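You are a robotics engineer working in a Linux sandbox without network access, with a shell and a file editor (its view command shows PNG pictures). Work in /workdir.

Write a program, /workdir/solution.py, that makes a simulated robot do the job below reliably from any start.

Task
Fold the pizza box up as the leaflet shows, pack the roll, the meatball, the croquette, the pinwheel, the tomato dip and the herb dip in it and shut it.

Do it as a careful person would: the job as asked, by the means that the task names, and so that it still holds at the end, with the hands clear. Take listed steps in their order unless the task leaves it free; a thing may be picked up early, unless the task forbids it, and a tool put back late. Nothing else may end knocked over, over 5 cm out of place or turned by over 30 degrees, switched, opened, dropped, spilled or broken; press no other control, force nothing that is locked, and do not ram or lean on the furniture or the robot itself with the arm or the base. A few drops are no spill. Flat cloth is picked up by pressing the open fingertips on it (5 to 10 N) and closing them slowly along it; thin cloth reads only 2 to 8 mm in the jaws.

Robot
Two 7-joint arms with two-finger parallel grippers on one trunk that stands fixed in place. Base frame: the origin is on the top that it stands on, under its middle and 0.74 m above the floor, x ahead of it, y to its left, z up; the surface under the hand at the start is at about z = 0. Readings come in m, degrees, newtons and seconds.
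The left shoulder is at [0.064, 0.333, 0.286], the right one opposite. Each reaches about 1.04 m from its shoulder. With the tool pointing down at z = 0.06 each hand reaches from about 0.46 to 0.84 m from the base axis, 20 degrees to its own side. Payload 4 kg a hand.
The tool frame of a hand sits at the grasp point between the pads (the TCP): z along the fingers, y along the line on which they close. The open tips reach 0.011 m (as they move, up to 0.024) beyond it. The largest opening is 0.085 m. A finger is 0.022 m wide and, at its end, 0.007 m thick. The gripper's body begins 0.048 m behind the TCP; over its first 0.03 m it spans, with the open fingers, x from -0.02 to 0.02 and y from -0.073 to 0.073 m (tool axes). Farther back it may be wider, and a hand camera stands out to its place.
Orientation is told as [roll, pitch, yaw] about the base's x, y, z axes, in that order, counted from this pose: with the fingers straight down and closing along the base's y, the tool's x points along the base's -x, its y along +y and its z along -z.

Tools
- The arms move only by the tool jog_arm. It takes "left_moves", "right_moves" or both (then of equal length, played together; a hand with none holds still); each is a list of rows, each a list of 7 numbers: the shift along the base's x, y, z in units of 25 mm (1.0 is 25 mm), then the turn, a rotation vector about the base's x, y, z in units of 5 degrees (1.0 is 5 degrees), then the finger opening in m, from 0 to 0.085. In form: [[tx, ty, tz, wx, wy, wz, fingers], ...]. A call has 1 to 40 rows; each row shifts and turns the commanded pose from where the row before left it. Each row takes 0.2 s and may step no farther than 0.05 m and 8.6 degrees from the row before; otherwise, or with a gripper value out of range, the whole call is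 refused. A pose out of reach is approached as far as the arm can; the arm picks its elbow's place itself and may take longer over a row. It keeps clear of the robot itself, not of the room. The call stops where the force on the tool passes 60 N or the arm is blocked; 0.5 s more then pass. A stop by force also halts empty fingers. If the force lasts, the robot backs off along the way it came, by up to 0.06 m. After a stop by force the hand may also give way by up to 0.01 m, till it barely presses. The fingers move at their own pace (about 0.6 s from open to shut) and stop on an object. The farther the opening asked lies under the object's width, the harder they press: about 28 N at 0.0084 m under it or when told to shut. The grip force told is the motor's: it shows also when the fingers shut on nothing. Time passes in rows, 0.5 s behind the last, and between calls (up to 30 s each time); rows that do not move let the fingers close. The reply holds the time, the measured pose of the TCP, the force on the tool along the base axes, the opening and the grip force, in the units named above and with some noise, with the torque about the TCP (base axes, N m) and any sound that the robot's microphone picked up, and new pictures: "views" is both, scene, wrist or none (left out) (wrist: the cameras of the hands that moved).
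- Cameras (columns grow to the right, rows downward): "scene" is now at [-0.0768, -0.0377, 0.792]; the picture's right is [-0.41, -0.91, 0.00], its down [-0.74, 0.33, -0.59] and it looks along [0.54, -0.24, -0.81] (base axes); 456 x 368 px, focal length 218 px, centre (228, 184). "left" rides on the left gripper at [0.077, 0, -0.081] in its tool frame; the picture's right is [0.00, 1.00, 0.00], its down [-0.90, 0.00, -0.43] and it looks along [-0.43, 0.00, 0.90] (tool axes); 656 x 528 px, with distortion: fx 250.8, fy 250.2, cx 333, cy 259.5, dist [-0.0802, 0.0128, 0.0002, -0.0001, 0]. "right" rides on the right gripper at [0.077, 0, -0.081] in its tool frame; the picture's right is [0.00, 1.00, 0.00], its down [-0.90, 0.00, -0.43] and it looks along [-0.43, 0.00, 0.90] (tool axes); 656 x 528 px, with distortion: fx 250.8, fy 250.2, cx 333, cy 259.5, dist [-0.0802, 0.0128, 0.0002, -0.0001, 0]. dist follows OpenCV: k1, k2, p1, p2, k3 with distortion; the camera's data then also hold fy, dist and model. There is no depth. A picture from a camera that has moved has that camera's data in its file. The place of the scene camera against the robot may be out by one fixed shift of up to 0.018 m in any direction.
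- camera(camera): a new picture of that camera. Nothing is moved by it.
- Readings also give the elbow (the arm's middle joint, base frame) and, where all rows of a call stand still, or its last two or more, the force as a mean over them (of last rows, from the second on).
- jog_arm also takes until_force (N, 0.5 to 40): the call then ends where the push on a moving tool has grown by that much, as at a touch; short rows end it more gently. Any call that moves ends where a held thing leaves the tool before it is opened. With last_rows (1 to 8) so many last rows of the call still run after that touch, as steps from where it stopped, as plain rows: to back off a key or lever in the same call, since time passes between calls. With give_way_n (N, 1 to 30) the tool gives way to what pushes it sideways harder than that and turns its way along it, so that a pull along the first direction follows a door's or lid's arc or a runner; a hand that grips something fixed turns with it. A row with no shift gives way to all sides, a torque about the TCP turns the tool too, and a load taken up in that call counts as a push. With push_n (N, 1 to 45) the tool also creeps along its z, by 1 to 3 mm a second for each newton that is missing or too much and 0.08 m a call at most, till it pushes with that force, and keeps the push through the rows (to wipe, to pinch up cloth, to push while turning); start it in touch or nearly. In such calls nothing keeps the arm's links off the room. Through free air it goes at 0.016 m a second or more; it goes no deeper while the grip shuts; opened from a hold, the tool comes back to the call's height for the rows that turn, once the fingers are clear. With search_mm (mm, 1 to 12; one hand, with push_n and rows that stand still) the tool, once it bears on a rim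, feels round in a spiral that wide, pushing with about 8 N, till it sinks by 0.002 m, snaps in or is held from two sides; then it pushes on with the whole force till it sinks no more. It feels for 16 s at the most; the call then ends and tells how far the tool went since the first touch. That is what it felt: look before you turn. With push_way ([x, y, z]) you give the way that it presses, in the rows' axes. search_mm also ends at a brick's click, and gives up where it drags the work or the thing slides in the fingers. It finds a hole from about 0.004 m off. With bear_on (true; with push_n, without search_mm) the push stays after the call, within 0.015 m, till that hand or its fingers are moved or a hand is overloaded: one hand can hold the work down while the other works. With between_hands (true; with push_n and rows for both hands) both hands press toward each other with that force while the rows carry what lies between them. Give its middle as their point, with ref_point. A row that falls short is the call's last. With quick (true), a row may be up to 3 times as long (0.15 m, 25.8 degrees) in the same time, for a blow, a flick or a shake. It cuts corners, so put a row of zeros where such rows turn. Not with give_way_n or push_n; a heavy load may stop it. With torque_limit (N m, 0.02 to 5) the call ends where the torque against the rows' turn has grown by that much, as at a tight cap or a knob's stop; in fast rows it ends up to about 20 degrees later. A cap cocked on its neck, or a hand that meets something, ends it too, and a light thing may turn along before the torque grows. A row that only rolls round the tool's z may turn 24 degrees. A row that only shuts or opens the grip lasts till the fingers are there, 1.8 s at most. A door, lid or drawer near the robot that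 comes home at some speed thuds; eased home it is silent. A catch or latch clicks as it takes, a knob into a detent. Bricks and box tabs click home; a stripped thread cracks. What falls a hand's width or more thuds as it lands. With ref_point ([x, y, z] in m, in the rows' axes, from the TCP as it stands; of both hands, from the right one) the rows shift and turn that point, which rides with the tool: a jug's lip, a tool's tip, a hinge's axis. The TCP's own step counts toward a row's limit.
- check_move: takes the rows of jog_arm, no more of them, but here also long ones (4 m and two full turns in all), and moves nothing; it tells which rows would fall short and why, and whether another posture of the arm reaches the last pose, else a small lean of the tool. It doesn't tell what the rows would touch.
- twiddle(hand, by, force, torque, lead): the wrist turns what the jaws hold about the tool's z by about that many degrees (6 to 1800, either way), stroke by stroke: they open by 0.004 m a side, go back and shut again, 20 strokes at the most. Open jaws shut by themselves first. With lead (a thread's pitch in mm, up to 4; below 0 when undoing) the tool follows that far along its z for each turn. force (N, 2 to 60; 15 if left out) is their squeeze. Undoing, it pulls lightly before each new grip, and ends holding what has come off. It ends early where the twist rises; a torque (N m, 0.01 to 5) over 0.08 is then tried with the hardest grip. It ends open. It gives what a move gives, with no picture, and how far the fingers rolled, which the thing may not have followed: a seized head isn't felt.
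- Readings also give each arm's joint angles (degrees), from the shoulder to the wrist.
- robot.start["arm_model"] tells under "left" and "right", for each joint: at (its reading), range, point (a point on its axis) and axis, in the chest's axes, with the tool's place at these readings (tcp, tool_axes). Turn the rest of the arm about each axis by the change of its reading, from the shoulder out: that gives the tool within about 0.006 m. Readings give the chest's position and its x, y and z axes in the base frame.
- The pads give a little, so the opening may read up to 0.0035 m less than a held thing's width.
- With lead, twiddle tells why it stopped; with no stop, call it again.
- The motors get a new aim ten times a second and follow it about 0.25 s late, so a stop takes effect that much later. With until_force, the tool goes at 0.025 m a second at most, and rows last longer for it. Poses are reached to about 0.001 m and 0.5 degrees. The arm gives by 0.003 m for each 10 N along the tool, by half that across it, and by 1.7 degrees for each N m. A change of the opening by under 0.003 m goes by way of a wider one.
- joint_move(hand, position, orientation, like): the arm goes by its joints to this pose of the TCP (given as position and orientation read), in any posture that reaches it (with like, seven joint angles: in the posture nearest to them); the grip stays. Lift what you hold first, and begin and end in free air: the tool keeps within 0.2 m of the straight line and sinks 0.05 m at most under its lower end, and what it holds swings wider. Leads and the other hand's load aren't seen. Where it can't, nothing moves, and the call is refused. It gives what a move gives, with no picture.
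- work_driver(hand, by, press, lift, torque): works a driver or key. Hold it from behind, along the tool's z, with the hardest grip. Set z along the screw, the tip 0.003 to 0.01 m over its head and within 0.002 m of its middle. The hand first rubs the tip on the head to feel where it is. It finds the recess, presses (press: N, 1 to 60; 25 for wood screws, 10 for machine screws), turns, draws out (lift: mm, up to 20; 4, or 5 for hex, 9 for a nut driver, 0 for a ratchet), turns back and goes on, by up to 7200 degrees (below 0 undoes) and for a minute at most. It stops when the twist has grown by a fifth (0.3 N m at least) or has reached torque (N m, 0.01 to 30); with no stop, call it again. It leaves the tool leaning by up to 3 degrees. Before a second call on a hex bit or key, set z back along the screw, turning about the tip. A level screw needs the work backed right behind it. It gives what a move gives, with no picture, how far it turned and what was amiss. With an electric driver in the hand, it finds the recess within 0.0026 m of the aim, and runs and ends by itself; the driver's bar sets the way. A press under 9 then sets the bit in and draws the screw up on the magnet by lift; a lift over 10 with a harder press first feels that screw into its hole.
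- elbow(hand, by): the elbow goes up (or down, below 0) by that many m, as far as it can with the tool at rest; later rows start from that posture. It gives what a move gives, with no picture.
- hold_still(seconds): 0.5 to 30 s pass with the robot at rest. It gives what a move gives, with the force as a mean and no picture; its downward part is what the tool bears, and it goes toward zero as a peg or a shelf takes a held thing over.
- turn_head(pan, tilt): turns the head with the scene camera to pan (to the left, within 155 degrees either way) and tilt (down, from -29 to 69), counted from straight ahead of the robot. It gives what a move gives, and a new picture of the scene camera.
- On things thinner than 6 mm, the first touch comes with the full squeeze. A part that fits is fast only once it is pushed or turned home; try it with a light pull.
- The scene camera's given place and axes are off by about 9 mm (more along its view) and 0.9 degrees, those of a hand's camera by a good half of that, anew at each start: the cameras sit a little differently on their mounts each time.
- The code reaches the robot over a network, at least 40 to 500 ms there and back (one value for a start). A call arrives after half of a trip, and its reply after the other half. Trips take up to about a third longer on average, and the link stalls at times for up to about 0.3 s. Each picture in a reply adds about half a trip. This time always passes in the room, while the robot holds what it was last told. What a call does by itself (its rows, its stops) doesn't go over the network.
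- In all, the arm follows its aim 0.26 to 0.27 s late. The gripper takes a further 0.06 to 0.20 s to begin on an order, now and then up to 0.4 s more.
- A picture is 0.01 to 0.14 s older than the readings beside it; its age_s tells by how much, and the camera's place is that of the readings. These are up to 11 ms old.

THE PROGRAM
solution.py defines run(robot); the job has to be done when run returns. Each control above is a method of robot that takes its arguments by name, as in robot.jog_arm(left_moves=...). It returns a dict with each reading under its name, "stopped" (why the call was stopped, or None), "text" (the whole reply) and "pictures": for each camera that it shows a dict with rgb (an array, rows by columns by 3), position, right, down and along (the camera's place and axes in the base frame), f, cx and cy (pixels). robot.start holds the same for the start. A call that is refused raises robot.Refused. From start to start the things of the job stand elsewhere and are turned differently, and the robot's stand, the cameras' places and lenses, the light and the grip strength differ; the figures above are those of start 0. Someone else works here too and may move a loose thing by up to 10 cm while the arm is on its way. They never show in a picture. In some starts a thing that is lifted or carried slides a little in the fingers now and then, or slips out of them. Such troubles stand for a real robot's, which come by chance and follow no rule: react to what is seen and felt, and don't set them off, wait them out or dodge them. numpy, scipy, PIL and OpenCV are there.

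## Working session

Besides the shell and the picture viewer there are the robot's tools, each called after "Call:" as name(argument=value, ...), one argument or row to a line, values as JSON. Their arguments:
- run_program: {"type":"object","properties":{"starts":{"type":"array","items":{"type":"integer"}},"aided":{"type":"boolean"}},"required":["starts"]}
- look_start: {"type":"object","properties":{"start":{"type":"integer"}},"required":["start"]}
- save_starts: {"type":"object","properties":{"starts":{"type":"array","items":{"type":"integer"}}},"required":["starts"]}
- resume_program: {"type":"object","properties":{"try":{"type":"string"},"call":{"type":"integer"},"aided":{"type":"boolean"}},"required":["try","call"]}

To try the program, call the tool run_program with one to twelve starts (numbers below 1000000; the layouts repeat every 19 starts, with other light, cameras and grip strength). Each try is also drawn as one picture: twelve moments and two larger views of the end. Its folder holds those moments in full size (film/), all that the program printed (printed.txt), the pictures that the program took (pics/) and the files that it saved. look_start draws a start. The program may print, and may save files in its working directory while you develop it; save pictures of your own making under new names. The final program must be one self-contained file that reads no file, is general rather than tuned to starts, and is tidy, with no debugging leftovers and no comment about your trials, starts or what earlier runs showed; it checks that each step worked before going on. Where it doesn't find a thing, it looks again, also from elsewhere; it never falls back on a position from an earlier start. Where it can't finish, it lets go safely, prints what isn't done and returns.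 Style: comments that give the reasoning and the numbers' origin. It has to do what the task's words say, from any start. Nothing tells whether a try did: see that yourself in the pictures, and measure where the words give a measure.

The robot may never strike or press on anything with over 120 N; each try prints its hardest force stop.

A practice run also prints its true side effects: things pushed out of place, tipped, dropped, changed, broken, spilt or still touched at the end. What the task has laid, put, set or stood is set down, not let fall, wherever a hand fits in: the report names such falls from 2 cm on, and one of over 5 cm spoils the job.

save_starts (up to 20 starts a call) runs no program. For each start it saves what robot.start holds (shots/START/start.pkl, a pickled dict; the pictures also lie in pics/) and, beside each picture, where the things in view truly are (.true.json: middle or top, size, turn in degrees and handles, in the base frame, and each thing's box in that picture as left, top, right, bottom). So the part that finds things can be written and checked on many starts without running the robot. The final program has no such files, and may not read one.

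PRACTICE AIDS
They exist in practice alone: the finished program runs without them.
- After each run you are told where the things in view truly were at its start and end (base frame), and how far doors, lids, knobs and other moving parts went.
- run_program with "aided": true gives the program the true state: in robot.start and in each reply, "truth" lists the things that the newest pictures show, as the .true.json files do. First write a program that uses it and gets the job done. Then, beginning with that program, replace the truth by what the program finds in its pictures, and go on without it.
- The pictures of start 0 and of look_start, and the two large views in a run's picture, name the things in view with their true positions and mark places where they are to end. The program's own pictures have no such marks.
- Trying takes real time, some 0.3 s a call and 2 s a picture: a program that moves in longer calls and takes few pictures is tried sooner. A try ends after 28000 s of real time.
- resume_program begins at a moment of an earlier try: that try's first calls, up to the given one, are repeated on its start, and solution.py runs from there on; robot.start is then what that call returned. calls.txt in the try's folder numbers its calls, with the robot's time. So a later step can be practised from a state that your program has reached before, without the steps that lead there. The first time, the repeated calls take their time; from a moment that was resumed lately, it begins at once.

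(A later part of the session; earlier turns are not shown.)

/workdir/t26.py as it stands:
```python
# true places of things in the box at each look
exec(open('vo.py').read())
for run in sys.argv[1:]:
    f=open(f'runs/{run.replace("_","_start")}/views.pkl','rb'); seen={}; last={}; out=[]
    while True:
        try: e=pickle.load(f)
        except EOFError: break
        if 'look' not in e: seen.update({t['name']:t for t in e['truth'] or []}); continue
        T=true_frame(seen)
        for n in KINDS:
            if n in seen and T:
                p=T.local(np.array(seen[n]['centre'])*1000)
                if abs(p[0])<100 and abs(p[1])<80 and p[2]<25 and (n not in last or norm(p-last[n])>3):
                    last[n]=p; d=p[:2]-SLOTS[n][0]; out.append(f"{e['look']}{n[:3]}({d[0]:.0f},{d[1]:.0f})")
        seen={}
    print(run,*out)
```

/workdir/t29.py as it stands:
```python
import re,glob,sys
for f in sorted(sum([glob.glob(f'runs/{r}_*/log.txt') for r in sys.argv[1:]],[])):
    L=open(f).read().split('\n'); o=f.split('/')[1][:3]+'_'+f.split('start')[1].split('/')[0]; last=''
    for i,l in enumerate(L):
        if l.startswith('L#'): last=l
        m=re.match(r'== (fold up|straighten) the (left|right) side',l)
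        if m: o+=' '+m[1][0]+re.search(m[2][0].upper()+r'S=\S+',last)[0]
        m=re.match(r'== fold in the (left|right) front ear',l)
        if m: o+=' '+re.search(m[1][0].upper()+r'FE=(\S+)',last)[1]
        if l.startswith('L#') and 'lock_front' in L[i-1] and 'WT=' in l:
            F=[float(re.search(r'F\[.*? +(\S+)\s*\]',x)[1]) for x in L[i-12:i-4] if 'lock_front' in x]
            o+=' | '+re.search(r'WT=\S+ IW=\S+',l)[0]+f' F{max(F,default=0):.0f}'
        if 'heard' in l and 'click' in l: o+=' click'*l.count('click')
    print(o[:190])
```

Call:
run_program(
  starts=[40,42,43,45,46,47,54,55],
  aided=true,
)

```text
start 40: the program ran to its end; ended at 1843 s after 811 calls; force stops 0; side effects: none; picture: runs/067_start40/film.png
truly, at the start (base frame, m): pizza box middle [0.214, -0.285, 0.002], turned 90.0 degrees; roll middle [0.28, -0.537, 0.019], turned 58.0 degrees; pizza box inside top [0.212, -0.285, 0.003], turned 90.0 degrees; meatball middle [0.216, -0.504, 0.019], turned 58.0 degrees; croquette middle [0.243, -0.608, 0.017], turned 58.0 degrees; pinwheel middle [0.179, -0.575, 0.014], turned 58.0 degrees; tomato dip middle [0.261, 0.013, 0.015], turned 116.0 degrees; herb dip middle [0.225, -0.075, 0.015], turned -49.0 degrees; pin wheel middle [0.3, 0.11, 0.006], turned -79.0 degrees; pizza box right front ear middle [0.312, -0.168, 0.002], turned to 0.0 degrees (shut 90.0, open 0.0); pin wheel middle [0.21, 0.11, 0.006], turned -57.0 degrees; pizza box right side middle [0.213, -0.168, 0.002], turned to 0.0 degrees (shut 90.0, open 0.0); pin wheel middle [0.3, 0.2, 0.006], turned -90.0 degrees; baking tray middle [0.23, -0.556, 0.006], turned 153.0 degrees; pin wheel middle [0.21, 0.2, 0.006], turned -68.0 degrees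; pizza box inner wall middle [0.357, -0.285, 0.002], turned to 0.0 degrees (shut 90.0, open 0.0)
truly, at the end (base frame, m): pizza box inside top [0.36, -0.04, 0.003], turned 173.0 degrees; pizza box wall top middle [0.369, 0.035, 0.042], turned to 88.3 degrees (shut 90.0, open 0.0); pizza box lid middle [0.36, -0.043, 0.038], turned to 92.2 degrees (shut 90.0, open 0.0); pizza box inner wall middle [0.369, 0.031, 0.022], turned to 90.7 degrees (shut 90.0, open 0.0); pizza box front wall middle [0.37, 0.038, 0.022], turned to 89.2 degrees (shut 90.0, open 0.0); pizza box right lid wing middle [0.268, -0.03, 0.023], turned to 87.2 degrees (shut 90.0, open 0.0); pizza box left lid wing middle [0.452, -0.052, 0.023], turned to 87.2 degrees (shut 90.0, open 0.0); pizza box left side middle [0.456, -0.05, 0.022], turned to 89.6 degrees (shut 90.0, open 0.0); pizza box right side middle [0.264, -0.026, 0.022], turned to 89.4 degrees (shut 90.0, open 0.0); pizza box back wall middle [0.351, -0.114, 0.022], turned to 90.5 degrees (shut 90.0, open 0.0); pin wheel middle [0.3, 0.11, 0.006], turned -79.0 degrees; pin wheel middle [0.21, 0.11, 0.006], turned -57.0 degrees; pin wheel middle [0.3, 0.2, 0.006], turned -90.0 degrees; pin wheel middle [0.21, 0.2, 0.006], turned -68.0 degrees; pin wheel middle [0.12, 0.11, 0.006], turned -35.0 degrees; wheel spacer middle [0.325, 0.29, 0.005], turned -90.0 degrees
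truly, parts that move: pizza box right front ear turns from 90 (shut) to 0 (open) degrees: 0 at the start, -75.3 to 172 on the way, 89.5 at the end; pizza box right side turns from 90 (shut) to 0 (open) degrees: 0 at the start, 0 to 159.7 on the way, 89.4 at the end; pizza box inner wall turns from 90 (shut) to 0 (open) degrees: 0 at the start, -1.4 to 108.2 on the way, 90.7 at the end; pizza box left front ear turns from 90 (shut) to 0 (open) degrees: 0 at the start, -76.1 to 172 on the way, 89.5 at the end; pizza box wall top turns from 90 (shut) to 0 (open) degrees: -0 at the start, -0.1 to 98.7 on the way, 88.3 at the end; pizza box front wall turns from 90 (shut) to 0 (open) degrees: -0 at the start, -0.1 to 90.8 on the way, 89.2 at the end; pizza box left side turns from 90 (shut) to 0 (open) degrees: 0 at the start, 0 to 160 on the way, 89.6 at the end; pizza box left back ear turns from 90 (shut) to 0 (open) degrees: 0 at the start, -76.1 to 172 on the way, 91.9 at the end

start 42: the program ran to its end; ended at 1601 s after 842 calls; force stops 0; side effects: none; picture: runs/067_start42/film.png
truly, at the start (base frame, m): pizza box middle [0.223, 0.418, 0.002], turned 75.0 degrees; roll middle [0.143, 0.697, 0.019], turned 161.0 degrees; pizza box inside top [0.221, 0.419, 0.003], turned 75.0 degrees; meatball middle [0.126, 0.627, 0.019], turned 161.0 degrees; croquette middle [0.221, 0.677, 0.017], turned 161.0 degrees; pinwheel middle [0.203, 0.607, 0.014], turned 161.0 degrees; tomato dip middle [0.025, 0.167, 0.015], turned 137.0 degrees; herb dip middle [0.288, 0.133, 0.015], turned 169.0 degrees; pin wheel middle [0.28, -0.01, 0.006], turned 145.0 degrees; pin wheel middle [0.28, -0.1, 0.006], turned 134.0 degrees; pin wheel middle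 [0.19, -0.01, 0.006], turned 123.0 degrees; pizza box right lid wing middle [0.066, 0.571, 0.002], turned to 0.0 degrees (shut 90.0, open 0.0); pin wheel middle [0.19, -0.1, 0.006], turned 112.0 degrees; baking tray middle [0.173, 0.652, 0.006], turned -104.0 degrees; pizza box right back ear middle [0.16, 0.556, 0.002], turned to 0.0 degrees (shut 90.0, open 0.0); pizza box left front ear middle [0.287, 0.28, 0.002], turned to 0.0 degrees (shut 90.0, open 0.0)
truly, at the end (base frame, m): pizza box inside top [0.468, 0.158, 0.003], turned 44.0 degrees; pizza box wall top middle [0.52, 0.104, 0.042], turned to 88.0 degrees (shut 90.0, open 0.0); pizza box lid middle [0.466, 0.16, 0.038], turned to 92.1 degrees (shut 90.0, open 0.0); pizza box inner wall middle [0.518, 0.106, 0.022], turned to 91.0 degrees (shut 90.0, open 0.0); pizza box front wall middle [0.523, 0.101, 0.022], turned to 89.2 degrees (shut 90.0, open 0.0); pizza box left lid wing middle [0.401, 0.094, 0.023], turned to 87.3 degrees (shut 90.0, open 0.0); pizza box right lid wing middle [0.534, 0.223, 0.023], turned to 87.1 degrees (shut 90.0, open 0.0); pizza box left side middle [0.4, 0.09, 0.022], turned to 90.2 degrees (shut 90.0, open 0.0); pizza box right side middle [0.539, 0.224, 0.022], turned to 89.3 degrees (shut 90.0, open 0.0); pizza box back wall middle [0.417, 0.212, 0.022], turned to 90.6 degrees (shut 90.0, open 0.0); pin wheel middle [0.28, -0.01, 0.006], turned 145.0 degrees; pin wheel middle [0.28, -0.1, 0.006], turned 134.0 degrees; pin wheel middle [0.19, -0.01, 0.006], turned 123.0 degrees; dough docker leaflet middle [0.499, -0.26, 0.133], turned -90.0 degrees; pin wheel middle [0.19, -0.1, 0.006], turned 112.0 degrees
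truly, parts that move: pizza box right lid wing turns from 90 (shut) to 0 (open) degrees: 0 at the start, -0.1 to 88.4 on the way, 87.1 at the end; pizza box right back ear turns from 90 (shut) to 0 (open) degrees: 0 at the start, -78.9 to 172 on the way, 91.1 at the end; pizza box left front ear turns from 90 (shut) to 0 (open) degrees: 0 at the start, -77 to 172 on the way, 89.5 at the end; pizza box lid turns from 90 (shut) to 0 (open) degrees: 0 at the start, -0.3 to 92.1 on the way, 92.1 at the end; pizza box lid flap turns from 90 (shut) to 0 (open) degrees: 0 at the start, 0 to 172 on the way, 97.2 at the end; pizza box wall top turns from 90 (shut) to 0 (open) degrees: -0 at the start, -0 to 99.2 on the way, 88 at the end; pizza box front wall turns from 90 (shut) to 0 (open) degrees: -0 at the start, -0.1 to 90.8 on the way, 89.2 at the end; pizza box inner wall turns from 90 (shut) to 0 (open) degrees: 0 at the start, -1.5 to 109.1 on the way, 91 at the end

start 43: the program ran to its end; ended at 1571 s after 798 calls; force stops 0; side effects: none; picture: runs/067_start43/film.png
truly, at the start (base frame, m): pizza box middle [0.297, -0.373, 0.002], turned 78.0 degrees; roll middle [0.331, -0.676, 0.019], turned -38.0 degrees; pizza box inside top [0.295, -0.373, 0.003], turned 78.0 degrees; meatball middle [0.37, -0.615, 0.019], turned -38.0 degrees; croquette middle [0.264, -0.632, 0.017], turned -38.0 degrees; pinwheel middle [0.303, -0.572, 0.014], turned -38.0 degrees; tomato dip middle [0.349, -0.169, 0.015], turned 135.0 degrees; herb dip middle [0.191, -0.171, 0.015], turned -123.0 degrees; pin wheel middle [0.3, 0.11, 0.006], turned -79.0 degrees; pizza box leaflet middle [-0.003, -0.683, 0.133], turned 80.0 degrees; pizza box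 right side middle [0.32, -0.259, 0.002], turned to 0.0 degrees (shut 90.0, open 0.0); pin wheel middle [0.21, 0.11, 0.006], turned -57.0 degrees; pizza box right front ear middle [0.417, -0.279, 0.002], turned to 0.0 degrees (shut 90.0, open 0.0); pizza box right back ear middle [0.226, -0.24, 0.002], turned to 0.0 degrees (shut 90.0, open 0.0); pin wheel middle [0.3, 0.2, 0.006], turned -90.0 degrees; baking tray middle [0.317, -0.624, 0.006], turned 57.0 degrees
truly, at the end (base frame, m): pizza box inside top [0.362, -0.045, 0.003], turned 174.0 degrees; pizza box wall top middle [0.369, 0.03, 0.042], turned to 85.3 degrees (shut 90.0, open 0.0); pizza box lid middle [0.362, -0.048, 0.038], turned to 92.2 degrees (shut 90.0, open 0.0); pizza box inner wall middle [0.369, 0.026, 0.022], turned to 93.6 degrees (shut 90.0, open 0.0); pizza box front wall middle [0.37, 0.033, 0.022], turned to 89.3 degrees (shut 90.0, open 0.0); pizza box lid flap middle [0.368, 0.02, 0.019], turned to 97.7 degrees (shut 90.0, open 0.0); pizza box left lid wing middle [0.454, -0.055, 0.023], turned to 87.2 degrees (shut 90.0, open 0.0); pizza box right lid wing middle [0.269, -0.037, 0.023], turned to 87.2 degrees (shut 90.0, open 0.0); pizza box right side middle [0.266, -0.033, 0.022], turned to 89.3 degrees (shut 90.0, open 0.0); pizza box left side middle [0.458, -0.053, 0.022], turned to 89.5 degrees (shut 90.0, open 0.0); pizza box back wall middle [0.354, -0.119, 0.022], turned to 90.6 degrees (shut 90.0, open 0.0); pin wheel middle [0.3, 0.11, 0.006], turned -79.0 degrees; pin wheel middle [0.21, 0.11, 0.006], turned -57.0 degrees; pin wheel middle [0.12, 0.11, 0.006], turned -35.0 degrees; pin wheel middle [0.3, 0.2, 0.006], turned -90.0 degrees; pin wheel middle [0.21, 0.2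, 0.006], turned -68.0 degrees
truly, parts that move: pizza box right side turns from 90 (shut) to 0 (open) degrees: 0 at the start, -0.1 to 159.6 on the way, 89.3 at the end; pizza box right front ear turns from 90 (shut) to 0 (open) degrees: 0 at the start, -74.8 to 172 on the way, 89.5 at the end; pizza box right back ear turns from 90 (shut) to 0 (open) degrees: 0 at the start, -74.7 to 171.4 on the way, 90.1 at the end; pizza box front wall turns from 90 (shut) to 0 (open) degrees: -0 at the start, -0.1 to 90.9 on the way, 89.3 at the end; pizza box wall top turns from 90 (shut) to 0 (open) degrees: -0 at the start, -0 to 98.7 on the way, 85.3 at the end; pizza box inner wall turns from 90 (shut) to 0 (open) degrees: -0 at the start, -1.4 to 108.6 on the way, 93.6 at the end; pizza box left side turns from 90 (shut) to 0 (open) degrees: 0 at the start, 0 to 159.5 on the way, 89.5 at the end; pizza box left front ear turns from 90 (shut) to 0 (open) degrees: 0 at the start, -74.2 to 172 on the way, 89.5 at the end

start 45: the program ran to its end; ended at 1690 s after 796 calls; force stops 0; side effects: none; picture: runs/067_start45/film.png
truly, at the start (base frame, m): pizza box middle [0.232, 0.353, 0.002], turned -94.0 degrees; roll middle [0.184, 0.697, 0.019], turned 27.0 degrees; pizza box inside top [0.234, 0.353, 0.003], turned -94.0 degrees; meatball middle [0.146, 0.758, 0.019], turned 27.0 degrees; croquette middle [0.116, 0.655, 0.017], turned 27.0 degrees; pinwheel middle [0.078, 0.716, 0.014], turned 27.0 degrees; tomato dip middle [0.112, 0.14, 0.015], turned -15.0 degrees; herb dip middle [0.254, 0.128, 0.015], turned 18.0 degrees; baking tray middle [0.131, 0.706, 0.006], turned 122.0 degrees; pin wheel middle [0.28, -0.01, 0.006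], turned 145.0 degrees; pizza box leaflet middle [0.367, 0.786, 0.133], turned -94.0 degrees; pin wheel middle [0.28, -0.1, 0.006], turned 134.0 degrees; pin wheel middle [0.19, -0.01, 0.006], turned 123.0 degrees; pizza box right lid wing middle [0.414, 0.232, 0.002], turned to 0.0 degrees (shut 90.0, open 0.0); pizza box right back ear middle [0.319, 0.23, 0.002], turned to 0.0 degrees (shut 90.0, open 0.0); pin wheel middle [0.19, -0.1, 0.006], turned 112.0 degrees
truly, at the end (base frame, m): pizza box inside top [0.444, 0.158, 0.003], turned 54.0 degrees; pizza box wall top middle [0.505, 0.114, 0.042], turned to 89.6 degrees (shut 90.0, open 0.0); pizza box lid middle [0.442, 0.159, 0.038], turned to 92.2 degrees (shut 90.0, open 0.0); pizza box inner wall middle [0.502, 0.116, 0.022], turned to 89.3 degrees (shut 90.0, open 0.0); pizza box front wall middle [0.508, 0.112, 0.022], turned to 89.2 degrees (shut 90.0, open 0.0); pizza box lid flap middle [0.497, 0.12, 0.019], turned to 98.5 degrees (shut 90.0, open 0.0); pizza box right lid wing middle [0.498, 0.234, 0.023], turned to 87.2 degrees (shut 90.0, open 0.0); pizza box left lid wing middle [0.389, 0.083, 0.023], turned to 87.4 degrees (shut 90.0, open 0.0); pizza box right side middle [0.502, 0.235, 0.022], turned to 89.8 degrees (shut 90.0, open 0.0); pizza box left side middle [0.39, 0.079, 0.022], turned to 90.8 degrees (shut 90.0, open 0.0); pizza box back wall middle [0.384, 0.201, 0.022], turned to 90.6 degrees (shut 90.0, open 0.0); pin wheel middle [0.28, -0.01, 0.006], turned 145.0 degrees; pin wheel middle [0.28, -0.1, 0.006], turned 134.0 degrees; pin wheel middle [0.19, -0.01, 0.006], turned 123.0 degrees; dough docker leaflet middle [0.499, -0.26, 0.133], turned -90.0 degrees; pin wheel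 middle [0.19, -0.1, 0.006], turned 112.0 degrees
truly, parts that move: pizza box right lid wing turns from 90 (shut) to 0 (open) degrees: 0 at the start, 0 to 89.9 on the way, 87.2 at the end; pizza box right back ear turns from 90 (shut) to 0 (open) degrees: 0 at the start, -76.6 to 172 on the way, 91.2 at the end; pizza box back wall turns from 90 (shut) to 0 (open) degrees: -0 at the start, -0.2 to 90.7 on the way, 90.6 at the end; pizza box left back ear turns from 90 (shut) to 0 (open) degrees: 0 at the start, -77.8 to 171.9 on the way, 88.5 at the end; pizza box lid turns from 90 (shut) to 0 (open) degrees: 0 at the start, -0.2 to 92.2 on the way, 92.2 at the end; pizza box left lid wing turns from 90 (shut) to 0 (open) degrees: 0 at the start, 0 to 97.7 on the way, 87.4 at the end; pizza box left side turns from 90 (shut) to 0 (open) degrees: 0 at the start, -0.1 to 160.4 on the way, 90.8 at the end; pizza box lid flap turns from 90 (shut) to 0 (open) degrees: 0 at the start, -0.1 to 172 on the way, 98.5 at the end

start 46: the program ran to its end; ended at 1440 s after 692 calls; force stops 0; side effects: none; picture: runs/067_start46/film.png
truly, at the start (base frame, m): pizza box middle [0.193, 0.066, 0.002], turned 74.0 degrees; roll middle [0.233, -0.247, 0.019], turned -4.0 degrees; pizza box inside top [0.191, 0.066, 0.003], turned 74.0 degrees; meatball middle [0.232, -0.175, 0.019], turned -4.0 degrees; croquette middle [0.153, -0.248, 0.017], turned -4.0 degrees; pinwheel middle [0.152, -0.176, 0.014], turned -4.0 degrees; tomato dip middle [0.187, 0.311, 0.015], turned 104.0 degrees; herb dip middle [0.232, 0.407, 0.015], turned 86.0 degrees; pizza box right front ear middle [0.319, 0.152, 0.002], turned to 0.0 degrees (shut 90.0, open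 0.0); pizza box inner wall middle [0.331, 0.027, 0.002], turned to -0.0 degrees (shut 90.0, open 0.0); pizza box right side middle [0.224, 0.178, 0.002], turned to 0.0 degrees (shut 90.0, open 0.0); pizza box left front ear middle [0.256, -0.073, 0.002], turned to 0.0 degrees (shut 90.0, open 0.0); pizza box wall top middle [0.309, 0.034, 0.002], turned to -0.0 degrees (shut 90.0, open 0.0); pizza box front wall middle [0.286, 0.04, 0.002], turned to -0.0 degrees (shut 90.0, open 0.0); baking tray middle [0.193, -0.212, 0.006], turned 91.0 degrees; pizza box left side middle [0.162, -0.046, 0.002], turned to 0.0 degrees (shut 90.0, open 0.0)
truly, at the end (base frame, m): pizza box middle [0.25, 0.025, 0.002], turned 170.0 degrees; roll middle [0.233, -0.247, 0.019], turned -4.0 degrees; pizza box inside top [0.25, 0.023, 0.003], turned 170.0 degrees; meatball middle [0.232, -0.175, 0.019], turned -4.0 degrees; croquette middle [0.153, -0.248, 0.017], turned -4.0 degrees; pinwheel middle [0.152, -0.176, 0.014], turned -4.0 degrees; tomato dip middle [0.275, -0.378, 0.015], turned 75.0 degrees; herb dip middle [0.24, 0.43, 0.015], turned 72.0 degrees; pizza box right lid wing middle [0.123, -0.102, 0.091], turned to 44.6 degrees (shut 90.0, open 0.0); pizza box right side middle [0.155, 0.042, 0.022], turned to 89.6 degrees (shut 90.0, open 0.0); pizza box right back ear middle [0.165, -0.034, 0.022], turned to 90.9 degrees (shut 90.0, open 0.0); baking tray middle [0.193, -0.212, 0.006], turned 91.0 degrees; pizza box lid flap middle [0.217, -0.159, 0.144], turned to 97.9 degrees (shut 90.0, open 0.0); pizza box wall top middle [0.263, 0.098, 0.041], turned to 94.1 degrees (shut 90.0, open 0.0); pizza box lid middle [0.223, -0.126, 0.082], turned to 8.5 degrees (shut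 90.0, open 0.0); pizza box inner wall middle [0.262, 0.094, 0.021], turned to 84.8 degrees (shut 90.0, open 0.0)
truly, parts that move: pizza box right front ear turns from 90 (shut) to 0 (open) degrees: 0 at the start, -75.7 to 171.7 on the way, 89.5 at the end; pizza box inner wall turns from 90 (shut) to 0 (open) degrees: -0 at the start, -0.2 to 109.9 on the way, 84.8 at the end; pizza box right side turns from 90 (shut) to 0 (open) degrees: 0 at the start, 0 to 159.9 on the way, 89.6 at the end; pizza box left front ear turns from 90 (shut) to 0 (open) degrees: 0 at the start, -76.5 to 172 on the way, 89.5 at the end; pizza box wall top turns from 90 (shut) to 0 (open) degrees: -0 at the start, -0 to 98.6 on the way, 94.1 at the end; pizza box front wall turns from 90 (shut) to 0 (open) degrees: -0 at the start, -0 to 91.5 on the way, 89.3 at the end; pizza box left side turns from 90 (shut) to 0 (open) degrees: 0 at the start, 0 to 160.2 on the way, 89.7 at the end; pizza box left back ear turns from 90 (shut) to 0 (open) degrees: 0 at the start, -76.5 to 171.1 on the way, 90.4 at the end
Trying again: a move was stopped: stopped in row 13 (left hand): the arm was blocked (arm near the other arm); the commanded pose is now the measured one
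Trying again: the tomato dip is out of this hand's reach
Trying again: there is no place where the arms can pack the tomato dip
Trying again: there is no place where the arms can pack the tomato dip

start 47: the program ran to its end; ended at 1544 s after 801 calls; force stops 0; side effects: none; picture: runs/067_start47/film.png
truly, at the start (base frame, m): pizza box middle [0.255, -0.318, 0.002], turned 62.0 degrees; roll middle [0.244, -0.571, 0.019], turned 54.0 degrees; pizza box inside top [0.254, -0.318, 0.003], turned 62.0 degrees; meatball middle [0.182, -0.534, 0.019], turned 54.0 degrees; croquette middle [0.204, -0.64, 0.017], turned 54.0 degrees; pinwheel middle [0.142, -0.603, 0.014], turned 54.0 degrees; tomato dip middle [0.289, -0.106, 0.015], turned -108.0 degrees; herb dip middle [0.277, -0.027, 0.015], turned -110.0 degrees; pizza box leaflet middle [-0.071, -0.641, 0.133], turned 98.0 degrees; pin wheel middle [0.3, 0.11, 0.006], turned -79.0 degrees; pizza box right side middle [0.311, -0.216, 0.002], turned to 0.0 degrees (shut 90.0, open 0.0); pizza box right back ear middle [0.226, -0.17, 0.002], turned to 0.0 degrees (shut 90.0, open 0.0); pin wheel middle [0.21, 0.11, 0.006], turned -57.0 degrees; pizza box right front ear middle [0.397, -0.262, 0.002], turned to 0.0 degrees (shut 90.0, open 0.0); pin wheel middle [0.3, 0.2, 0.006], turned -90.0 degrees; pizza box right lid wing middle [0.138, -0.134, 0.002], turned to 0.0 degrees (shut 90.0, open 0.0)
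truly, at the end (base frame, m): pizza box inside top [0.358, -0.026, 0.003], turned 179.0 degrees; pizza box wall top middle [0.36, 0.049, 0.041], turned to 94.9 degrees (shut 90.0, open 0.0); pizza box lid middle [0.358, -0.029, 0.038], turned to 92.2 degrees (shut 90.0, open 0.0); pizza box inner wall middle [0.36, 0.045, 0.021], turned to 84.1 degrees (shut 90.0, open 0.0); pizza box front wall middle [0.36, 0.053, 0.022], turned to 89.3 degrees (shut 90.0, open 0.0); pizza box right lid wing middle [0.265, -0.025, 0.023], turned to 87.2 degrees (shut 90.0, open 0.0); pizza box left lid wing middle [0.451, -0.029, 0.023], turned to 87.2 degrees (shut 90.0, open 0.0); pizza box right side middle [0.262, -0.022, 0.022], turned to 89.7 degrees (shut 90.0, open 0.0); pizza box left side middle [0.455, -0.027, 0.022], turned to 89.9 degrees (shut 90.0, open 0.0); pizza box back wall middle [0.356, -0.101, 0.022], turned to 90.6 degrees (shut 90.0, open 0.0); pin wheel middle [0.3, 0.11, 0.006], turned -79.0 degrees; pin wheel middle [0.21, 0.11, 0.006], turned -57.0 degrees; pin wheel middle [0.3, 0.2, 0.006], turned -90.0 degrees; pin wheel middle [0.21, 0.2, 0.006], turned -68.0 degrees; pin wheel middle [0.12, 0.11, 0.006], turned -35.0 degrees; wheel spacer middle [0.325, 0.29, 0.005], turned -90.0 degrees
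truly, parts that move: pizza box right side turns from 90 (shut) to 0 (open) degrees: 0 at the start, 0 to 160 on the way, 89.7 at the end; pizza box right back ear turns from 90 (shut) to 0 (open) degrees: 0 at the start, -76 to 172 on the way, 90.4 at the end; pizza box right front ear turns from 90 (shut) to 0 (open) degrees: 0 at the start, -76 to 172 on the way, 89.5 at the end; pizza box right lid wing turns from 90 (shut) to 0 (open) degrees: 0 at the start, 0 to 98.8 on the way, 87.2 at the end; pizza box wall top turns from 90 (shut) to 0 (open) degrees: -0 at the start, -0 to 98.6 on the way, 94.9 at the end; pizza box inner wall turns from 90 (shut) to 0 (open) degrees: 0 at the start, -1.5 to 109.4 on the way, 84.1 at the end; pizza box front wall turns from 90 (shut) to 0 (open) degrees: -0 at the start, -0.1 to 90.8 on the way, 89.3 at the end; pizza box left front ear turns from 90 (shut) to 0 (open) degrees: 0 at the start, -78.2 to 172 on the way, 89.5 at the end

start 54: the program ran to its end; ended at 1726 s after 830 calls; force stops 0; side effects: none; picture: runs/067_start54/film.png
truly, at the start (base frame, m): pizza box middle [0.23, 0.364, 0.002], turned -92.0 degrees; roll middle [0.124, 0.724, 0.019], turned 132.0 degrees; pizza box inside top [0.232, 0.364, 0.003], turned -92.0 degrees; meatball middle [0.075, 0.671, 0.019], turned 132.0 degrees; croquette middle [0.183, 0.669, 0.017], turned 132.0 degrees; pinwheel middle [0.134, 0.616, 0.014], turned 132.0 degrees; tomato dip middle [0.089, 0.146, 0.015], turned -128.0 degrees; herb dip middle [0.365, 0.163, 0.015], turned -24.0 degrees; pin wheel middle [0.28, -0.01, 0.006], turned 145.0 degrees; pin wheel middle [0.28, -0.1, 0.006], turned 134.0 degrees; baking tray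 middle [0.129, 0.67, 0.006], turned -133.0 degrees; pin wheel middle [0.19, -0.01, 0.006], turned 123.0 degrees; pizza box right back ear middle [0.322, 0.244, 0.002], turned to 0.0 degrees (shut 90.0, open 0.0); pizza box right lid wing middle [0.417, 0.25, 0.002], turned to 0.0 degrees (shut 90.0, open 0.0); pin wheel middle [0.19, -0.1, 0.006], turned 112.0 degrees; dough docker leaflet middle [0.499, -0.26, 0.133], turned -90.0 degrees
truly, at the end (base frame, m): pizza box inside top [0.461, 0.161, 0.003], turned 46.0 degrees; pizza box wall top middle [0.516, 0.109, 0.041], turned to 91.5 degrees (shut 90.0, open 0.0); pizza box lid middle [0.459, 0.163, 0.038], turned to 92.1 degrees (shut 90.0, open 0.0); pizza box inner wall middle [0.513, 0.112, 0.022], turned to 87.5 degrees (shut 90.0, open 0.0); pizza box front wall middle [0.518, 0.107, 0.022], turned to 89.2 degrees (shut 90.0, open 0.0); pizza box lid flap middle [0.509, 0.116, 0.019], turned to 96.3 degrees (shut 90.0, open 0.0); pizza box left lid wing middle [0.397, 0.095, 0.023], turned to 87.2 degrees (shut 90.0, open 0.0); pizza box right lid wing middle [0.525, 0.229, 0.023], turned to 87.2 degrees (shut 90.0, open 0.0); pizza box left side middle [0.396, 0.09, 0.022], turned to 89.3 degrees (shut 90.0, open 0.0); pizza box right side middle [0.529, 0.23, 0.022], turned to 89.7 degrees (shut 90.0, open 0.0); pizza box back wall middle [0.407, 0.213, 0.022], turned to 90.6 degrees (shut 90.0, open 0.0); pizza box left back ear middle [0.359, 0.157, 0.022], turned to 90.2 degrees (shut 90.0, open 0.0); pin wheel middle [0.28, -0.01, 0.006], turned 145.0 degrees; pin wheel middle [0.28, -0.1, 0.006], turned 134.0 degrees; pin wheel middle [0.19, -0.01, 0.006], turned 123.0 degrees; pin wheel middle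 [0.19, -0.1, 0.006], turned 112.0 degrees
truly, parts that move: pizza box right back ear turns from 90 (shut) to 0 (open) degrees: 0 at the start, -75 to 172 on the way, 91.1 at the end; pizza box right lid wing turns from 90 (shut) to 0 (open) degrees: 0 at the start, 0 to 90.3 on the way, 87.2 at the end; pizza box left front ear turns from 90 (shut) to 0 (open) degrees: 0 at the start, -74.7 to 170.2 on the way, 89.5 at the end; pizza box left back ear turns from 90 (shut) to 0 (open) degrees: 0 at the start, -74.6 to 172 on the way, 90.2 at the end; pizza box back wall turns from 90 (shut) to 0 (open) degrees: -0 at the start, -0.7 to 90.7 on the way, 90.6 at the end; pizza box left lid wing turns from 90 (shut) to 0 (open) degrees: 0 at the start, 0 to 97.7 on the way, 87.2 at the end; pizza box lid turns from 90 (shut) to 0 (open) degrees: 0 at the start, -0.3 to 92.1 on the way, 92.1 at the end; pizza box left side turns from 90 (shut) to 0 (open) degrees: 0 at the start, -0.1 to 159.5 on the way, 89.3 at the end
Trying again: the herb dip is not between the fingers

start 55: the program ran to its end; ended at 1784 s after 855 calls; force stops 0; side effects: none; picture: runs/067_start55/film.png
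truly, at the start (base frame, m): pizza box middle [0.24, -0.305, 0.002], turned 121.0 degrees; roll middle [0.348, -0.679, 0.019], turned -20.0 degrees; pizza box inside top [0.238, -0.306, 0.003], turned 121.0 degrees; meatball middle [0.367, -0.609, 0.019], turned -20.0 degrees; croquette middle [0.271, -0.658, 0.017], turned -20.0 degrees; pinwheel middle [0.29, -0.588, 0.014], turned -20.0 degrees; tomato dip middle [0.362, -0.007, 0.015], turned 10.0 degrees; herb dip middle [0.12, -0.059, 0.015], turned 151.0 degrees; pizza box leaflet middle [-0.071, -0.66, 0.133], turned 105.0 degrees; baking tray middle [0.319, -0.633, 0.006], turned 75.0 degrees; pizza box left lid wing middle [0.131, -0.495, 0.002], turned to 0.0 degrees (shut 90.0, open 0.0); pizza box inner wall middle [0.363, -0.232, 0.002], turned to 0.0 degrees (shut 90.0, open 0.0); pizza box left back ear middle [0.217, -0.454, 0.002], turned to 0.0 degrees (shut 90.0, open 0.0); pin wheel middle [0.3, 0.11, 0.006], turned -79.0 degrees; pizza box wall top middle [0.343, -0.243, 0.002], turned to -0.0 degrees (shut 90.0, open 0.0); pizza box right front ear middle [0.265, -0.155, 0.002], turned to 0.0 degrees (shut 90.0, open 0.0)
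truly, at the end (base frame, m): pizza box middle [0.362, -0.011, 0.002], turned -177.0 degrees; pizza box inside top [0.362, -0.013, 0.003], turned -177.0 degrees; pizza box wall top middle [0.359, 0.063, 0.041], turned to 94.9 degrees (shut 90.0, open 0.0); pizza box lid middle [0.362, -0.015, 0.038], turned to 92.1 degrees (shut 90.0, open 0.0); pizza box inner wall middle [0.359, 0.059, 0.021], turned to 84.0 degrees (shut 90.0, open 0.0); pizza box front wall middle [0.359, 0.066, 0.022], turned to 89.3 degrees (shut 90.0, open 0.0); pizza box lid flap middle [0.359, 0.053, 0.019], turned to 97.7 degrees (shut 90.0, open 0.0); pizza box right lid wing middle [0.269, -0.018, 0.023], turned to 87.2 degrees (shut 90.0, open 0.0); pizza box left lid wing middle [0.455, -0.009, 0.023], turned to 87.3 degrees (shut 90.0, open 0.0); pizza box right side middle [0.266, -0.015, 0.022], turned to 89.9 degrees (shut 90.0, open 0.0); pizza box left side middle [0.458, -0.007, 0.022], turned to 90.3 degrees (shut 90.0, open 0.0); pin wheel middle [0.3, 0.11, 0.006], turned -79.0 degrees; pizza box back wall middle [0.365, -0.087, 0.022], turned to 90.6 degrees (shut 90.0, open 0.0); pin wheel middle [0.21, 0.11, 0.006], turned -57.0 degrees; pin wheel middle [0.3, 0.2, 0.006], turned -90.0 degrees; pin wheel middle [0.12, 0.11, 0.006], turned -35.0 degrees
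truly, parts that move: pizza box left lid wing turns from 90 (shut) to 0 (open) degrees: 0 at the start, 0 to 100.6 on the way, 87.3 at the end; pizza box inner wall turns from 90 (shut) to 0 (open) degrees: 0 at the start, -1.4 to 109.2 on the way, 84 at the end; pizza box left back ear turns from 90 (shut) to 0 (open) degrees: 0 at the start, -78.8 to 172 on the way, 90.1 at the end; pizza box wall top turns from 90 (shut) to 0 (open) degrees: -0 at the start, -0 to 98.8 on the way, 94.9 at the end; pizza box right front ear turns from 90 (shut) to 0 (open) degrees: 0 at the start, -75.4 to 170.8 on the way, 89.5 at the end; pizza box left side turns from 90 (shut) to 0 (open) degrees: 0 at the start, 0 to 160.8 on the way, 90.3 at the end; pizza box left front ear turns from 90 (shut) to 0 (open) degrees: 0 at the start, -78.8 to 172 on the way, 89.5 at the end; pizza box front wall turns from 90 (shut) to 0 (open) degrees: -0 at the start, -0.1 to 90.7 on the way, 89.3 at the end
Trying again: the herb dip is not between the fingers
```

```bash
cd /workdir; ./lg -s 067 | cut -c1-170; python3 t29.py 067
```

```text
## 067_start40: 30 marks; == press the lid shut at call 811
DONE
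END 1841s cpu 114 mem 357
## 067_start42: 30 marks; == press the lid shut at call 842
DONE
END 1600s cpu 110 mem 359
## 067_start43: 30 marks; == press the lid shut at call 798
DONE
END 1570s cpu 110 mem 361
## 067_start45: 31 marks; == press the lid shut at call 796
DONE
END 1689s cpu 126 mem 356
## 067_start46: 23 marks; == moved at call 677
FAILED #274 fold in the right back ear : a move was stopped: stopped in row 13 (left hand): the arm was blocked (arm near the other arm); the commanded pose is now the me
#352 REFUSED joint_move it found no way there; nothing moved
FAILED #683 pack the tomato dip : the tomato dip is out of this hand's reach
EXC Failed('there is no place where the arms can pack the tomato dip') ['work:2155', 'plan_stations:2248', 'plan_stations:1442', 'next_station:1426']
END 1377s cpu 259 mem 362
## 067_start47: 30 marks; == press the lid shut at call 801
DONE
END 1544s cpu 112 mem 363
## 067_start54: 31 marks; == press the lid shut at call 830
FAILED #51 cleared : the herb dip is not between the fingers
DONE
END 1725s cpu 168 mem 363
## 067_start55: 30 marks; == press the lid shut at call 855
FAILED #48 cleared : the herb dip is not between the fingers
FAILED spot herb dip
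DONE
END 1783s cpu 143 mem 353
067_40 fRS=89(89) fLS=88(89) 89(92) 92(92) sLS=88(89) sRS=89(90) | WT=54(57) IW=29(27) F10 click click
067_42 fLS=91(91) fRS=94(94) 91(91) 91(91) sLS=90(91) sRS=93(92) | WT=54(57) IW=27(23) F10 click click
067_43 fRS=84(87) fLS=88(88) 85(91) 91(91) sLS=89(89) sRS=87(87) | WT=54(57) IW=29(25) F9 click click
067_45 fRS=91(91) fLS=93(93) 91(91) 91(91) sLS=92(92) sRS=91(92) | WT=53(56) IW=27(23) F15 click click
067_46 fLS=86(86) fRS=88(89) 92(91) 92(91) sLS=88(87) sRS=89(89) | WT=52(56) IW=30(28) F15 click click
067_47 fRS=86(87) fLS=90(90) 86(91) 90(91) sLS=91(90) sRS=87(87) | WT=46(57) IW=39(27) F8 click click
067_54 fRS=85(88) fLS=88(88) 90(90) 91(90) sLS=89(88) sRS=87(88) | WT=55(56) IW=24(23) F16 click click
067_55 fLS=91(91) fRS=88(88) 91(91) 91(91) sLS=92(92) sRS=88(88) | WT=68(57) IW=12(27) F13 click click
```

```bash
cd /workdir && grep -E '^(T#|PLAN|FAILED|== (cleared|moved))' runs/067_start46/log.txt | cut -c1-170; ./lc 067_46 262 282 all; ./lc 067_46 678 684 all; python3 t26.py 067 065 2>&1 | cut -c1-200
```

```text
T#30 rol(234,-247)e0.6 mea(232,-175)e0.4 cro(153,-248)e0.4y-2 pin(153,-176)e0.8 her(232,407)e0.5 tom(187,311)e0.2
T#30 rol(234,-247)e0.7 mea(233,-175)e0.6 cro(153,-248)e0.4y-1 pin(153,-176)e0.7 her(232,407)e0.5 tom(187,311)e0.2
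PLAN 26s (192,66,74) 0 | (252,66,74) 5 | (252,66,32) 7 | (252,206,-172) 4 | (252,46,8) 8
T#35 tom(187,311)e0.2
T#49 her(231,407)e0.6
== cleared at call 58
== moved at call 73
== moved at call 257
FAILED #274 fold in the right back ear : a move was stopped: stopped in row 13 (left hand): the arm was blocked (arm near the other arm); the commanded pose is now the me
PLAN 30s (249,62,32) 0 | (249,82,116) 6 | (249,202,-172) 5 | (249,22,170) 8
== moved at call 295
== moved at call 529
== moved at call 677
T#683 tom(282,-399)e1.0
FAILED #683 pack the tomato dip : the tomato dip is out of this hand's reach
L#262 (251,66,32.2) met88/88 err[-0.5 0.1] 0.1
.#263 bear_on l[-39.6 -20.3 13.] F[0.6 -0.2 -0.6] 
.#264 press l[-39.5 -20.1 8.7] F[-1.1 2.7 20.4] 
.#265 press l[-39.6 -20.1 8.5] F[1.4 1. 40.7] 
.#266 approach H42 r[-94.3 -534.3 129.9] F[0.5 0.2 1.] 
.#267 approach r[-84.1 -515.8 159.8] JM[-12 21 1 106 0 53 58]
.#268 approach r[127.6 65.3 106.2] JM[63 46 0 71 0 64 59]
.#269 approach r[133.7 76.6 74.7] JM[64 49 0 70 0 61 58]
L#272 (253,68,32.8) met74/75 err[2. 0.4] 0.6 LBE=88(90)
.#273 fold_ear H41 r[132.8 76. 6.5] F[0.1 0.2 -0.1] 
!#274 fold_ear H5 r[85.1 107.4 7.4] F[0.1 0.5 0.3] stopped in row 13 (left hand): the arm was blocked (arm near the other arm); 
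FAILED #274 fold in the right back ear : a move was stopped: stopped in row 13 (left hand): the arm was blocked (arm near the other arm); 
.#275 rise H4 r[85.2 106.8 75.4] F[-0.7 -0. 0.4] 
-#276 rise l[-43.1 -20.4 9.2] F[-0.8 0.1 2.8] 
.#277 rise l[-42.1 -20.3 74.8] F[0.9 -0.4 -0.8] 
L#280 (249,62,32.1) met91/91 err[-0.2 0.1] -0.0 RBE=5(7)
PLAN 30s (249,62,32) 0 | (249,82,116) 6 | (249,202,-172) 5 | (249,22,170) 8
.#281 retreat r[-89. -531.9 130.3] JM[-16 24 0 107 0 49 120]
.#282 retreat l[262.1 27.3 330.4] JM[16 13 1 82 0 84 61]
.#678 rise r[-96.7 46.5 89.5] w26.1 F[0.9 -0.3 0.] 
.#679 approach r[-96.9 46.3 89.3] w64.8 F[0.1 0.7 0.2] 
.#680 approach r[-94. 21.2 129.1] JM[50 26 2 105 -2 49 33]
.#681 approach r[-141.2 387.2 126.2] JM[-9 10 3 132 -1 38 28]
.#682 approach r[-132. 457.6 89.4] JM[-26 16 2 135 -1 29 43]
T#683 tom(282,-399)e1.0
FAILED #683 pack the tomato dip : the tomato dip is out of this hand's reach
Traceback (most recent call last):
  File "/workdir/t26.py", line 4, in <module>
    f=open(f'runs/{run.replace("_","_start")}/views.pkl','rb'); seen={}; last={}; out=[]
FileNotFoundError: [Errno 2] No such file or directory: 'runs/067/views.pkl'
```

```bash
cd /workdir && python3 t26.py 067_40 067_42 067_43 067_45 067_47 067_54 067_55 065_38 065_41 065_44 065_49 065_51 065_56 2>&1 | cut -c1-220; ./lc 067_55 44 75 | head -20;  ./lc 067_54 47 62; for r in 40 42 43 45 47 54 55; do grep -B400 '== tuck' runs/067_start$r/log.txt | grep '^L#' | tail -2 | sed 's/met[0-9/]* //; s/  */ /g' | cut -c1-110 | tr '\n' ' '; echo; done
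```

```text
067_40 673tom(-1,0) 691her(0,0) 709rol(-3,1) 727mea(-2,-1) 745cro(-1,-0) 756pin(0,-1)
067_42 701tom(-1,1) 719her(-1,-0) 737rol(0,0) 755mea(1,-1) 773cro(-0,1) 785pin(-1,-0)
067_43 661tom(2,1) 678her(0,1) 693rol(-0,1) 711mea(1,1) 729cro(0,2) 742pin(-1,1)
067_45 653tom(1,2) 671her(2,1) 689rol(0,1) 707mea(1,0) 726cro(1,0) 738pin(1,-1)
067_47 659tom(-1,1) 676her(1,1) 693rol(1,-1) 712mea(-1,-0) 731cro(-0,0) 743pin(1,0)
067_54 690tom(-1,-1) 709her(-1,1) 727rol(-1,0) 745mea(-0,1) 763cro(-2,1) 774pin(-3,1)
067_55 710tom(-0,0) 728her(1,0) 746rol(-1,-0) 765mea(-0,-0) 784cro(-1,-1) 796pin(2,1) 836pin(1,-4)
065_38 684tom(1,1) 701her(-1,-0) 719rol(-1,1) 737mea(-1,2) 756cro(-2,0) 768pin(1,0)
065_41 627tom(0,-1) 643her(1,-1) 659rol(1,-0) 675mea(0,-1) 693cro(1,-0) 705pin(2,1)
065_44 647tom(-0,2) 664her(-0,1) 680rol(-2,1) 699mea(1,-1) 718cro(-1,2) 731pin(1,0)
065_49 638tom(1,2) 656her(1,1) 671rol(0,0) 689mea(-1,0) 704cro(-3,1) 715pin(1,1) 756tom(2,6) 756mea(-3,4) 756cro(0,4) 797her(3,4)
065_51 626tom(0,0) 643her(-0,1) 659rol(-2,-1) 676mea(0,0) 692cro(-1,-1) 704pin(0,-2) 737mea(-0,3) 745tom(1,4) 745rol(-2,2) 745cro(1,1)
065_56 630tom(-1,-0) 648her(0,-1) 667rol(1,-1) 686mea(-2,-1) 704cro(-1,-1) 717pin(1,-1) 746her(3,-2)
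T#45 her(119,-58)e1.3
FAILED #48 cleared : the herb dip is not between the fingers
L#52 (237,-304,120.6) met95/95 err[2.3 0.8] -0.0
PLAN 30s (237,-304,121) 0 | (337,-144,121) 5 | (357,-284,13) 8 | (277,-224,-23) 3 | (357,-24,-179) 8
T#54 her(119,-58)e90.5
FAILED spot herb dip
T#48 her(364,164)e1.0
FAILED #51 cleared : the herb dip is not between the fingers
L#55 (232,363,-91.9) met94/94 err[0.9 -0.5] 0.1
PLAN 39s (232,363,-92) 0 | (332,263,-92) 1 | (392,263,40) 9 | (472,323,154) 3 | (352,163,-26) 2 | (452,163,52) 9
T#57 her(274,176)e1.0
T#59 her(275,176)e0.4
L#775 (352,-43,162.7) err[-0.8 0.3] -0.2 BW=91(91) L=39(39) L#793 (360,-41,172.8) err[0.1 1. ] -0.1 BW=91(90) L=68(69) F=85(98) LW=81(87) RW=91(87) 
L#805 (463,157,51.2) err[ 0.8 -0.4] 0.1 BW=90(91) L=40(39) F=97(98) L#824 (468,158,44.0) err[-0.2 -0.4] 0.1 BW=91(91) L=69(70) F=84(97) LW=93(88) RW=81(86) 
L#761 (354,-47,163.3) err[0.1 0.3] 0.2 BW=91(91) L=38(38) F=71(98) L#780 (361,-45,174.0) err[1. 0.1] -0.2 BW=91(91) L=70(69) F=80(98) LW=81(87) RBE=92 RW=67(86) 
L#759 (437,154,61.6) err[ 1.2 -0.5] 0.3 BW=89(91) L=40(39) L#778 (444,158,54.4) err[-0.2 -0. ] 0.2 BW=90(91) L=70(69) F=83(99) LW=94(89) RW=81(87) 
L#762 (353,-39,175.7) err[0.1 0.1] 0.2 WT=85(95) IW=94(84) BW=91(91) L=38(38) L#783 (357,-29,178.6) err[1.1 2. ] -0.1 WT=85(95) BW=93(91) L=67(68) LW=81(87) RW=95(87) 
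L#794 (454,161,52.7) err[-0.5 0.2] 0.2 BW=91 L=38(38) L#811 (460,162,46.6) err[-0.2 0.4] 0.3 BW=91(91) L=69(69) F=85(96) LW=89(86) RW=83(87) 
L#815 (359,-25,-179.5) err[-0.4 0.1] -0.2 WT=85(95) IW=94(84) BW=90(91) L=39(39) L#836 (361,-14,-177.6) err[0.8 0.8] -0.2 WT=85(95) BW=92(91) L=67(68) F=87(98) LW=81(88) RBE=86 RW=106(87) 
```

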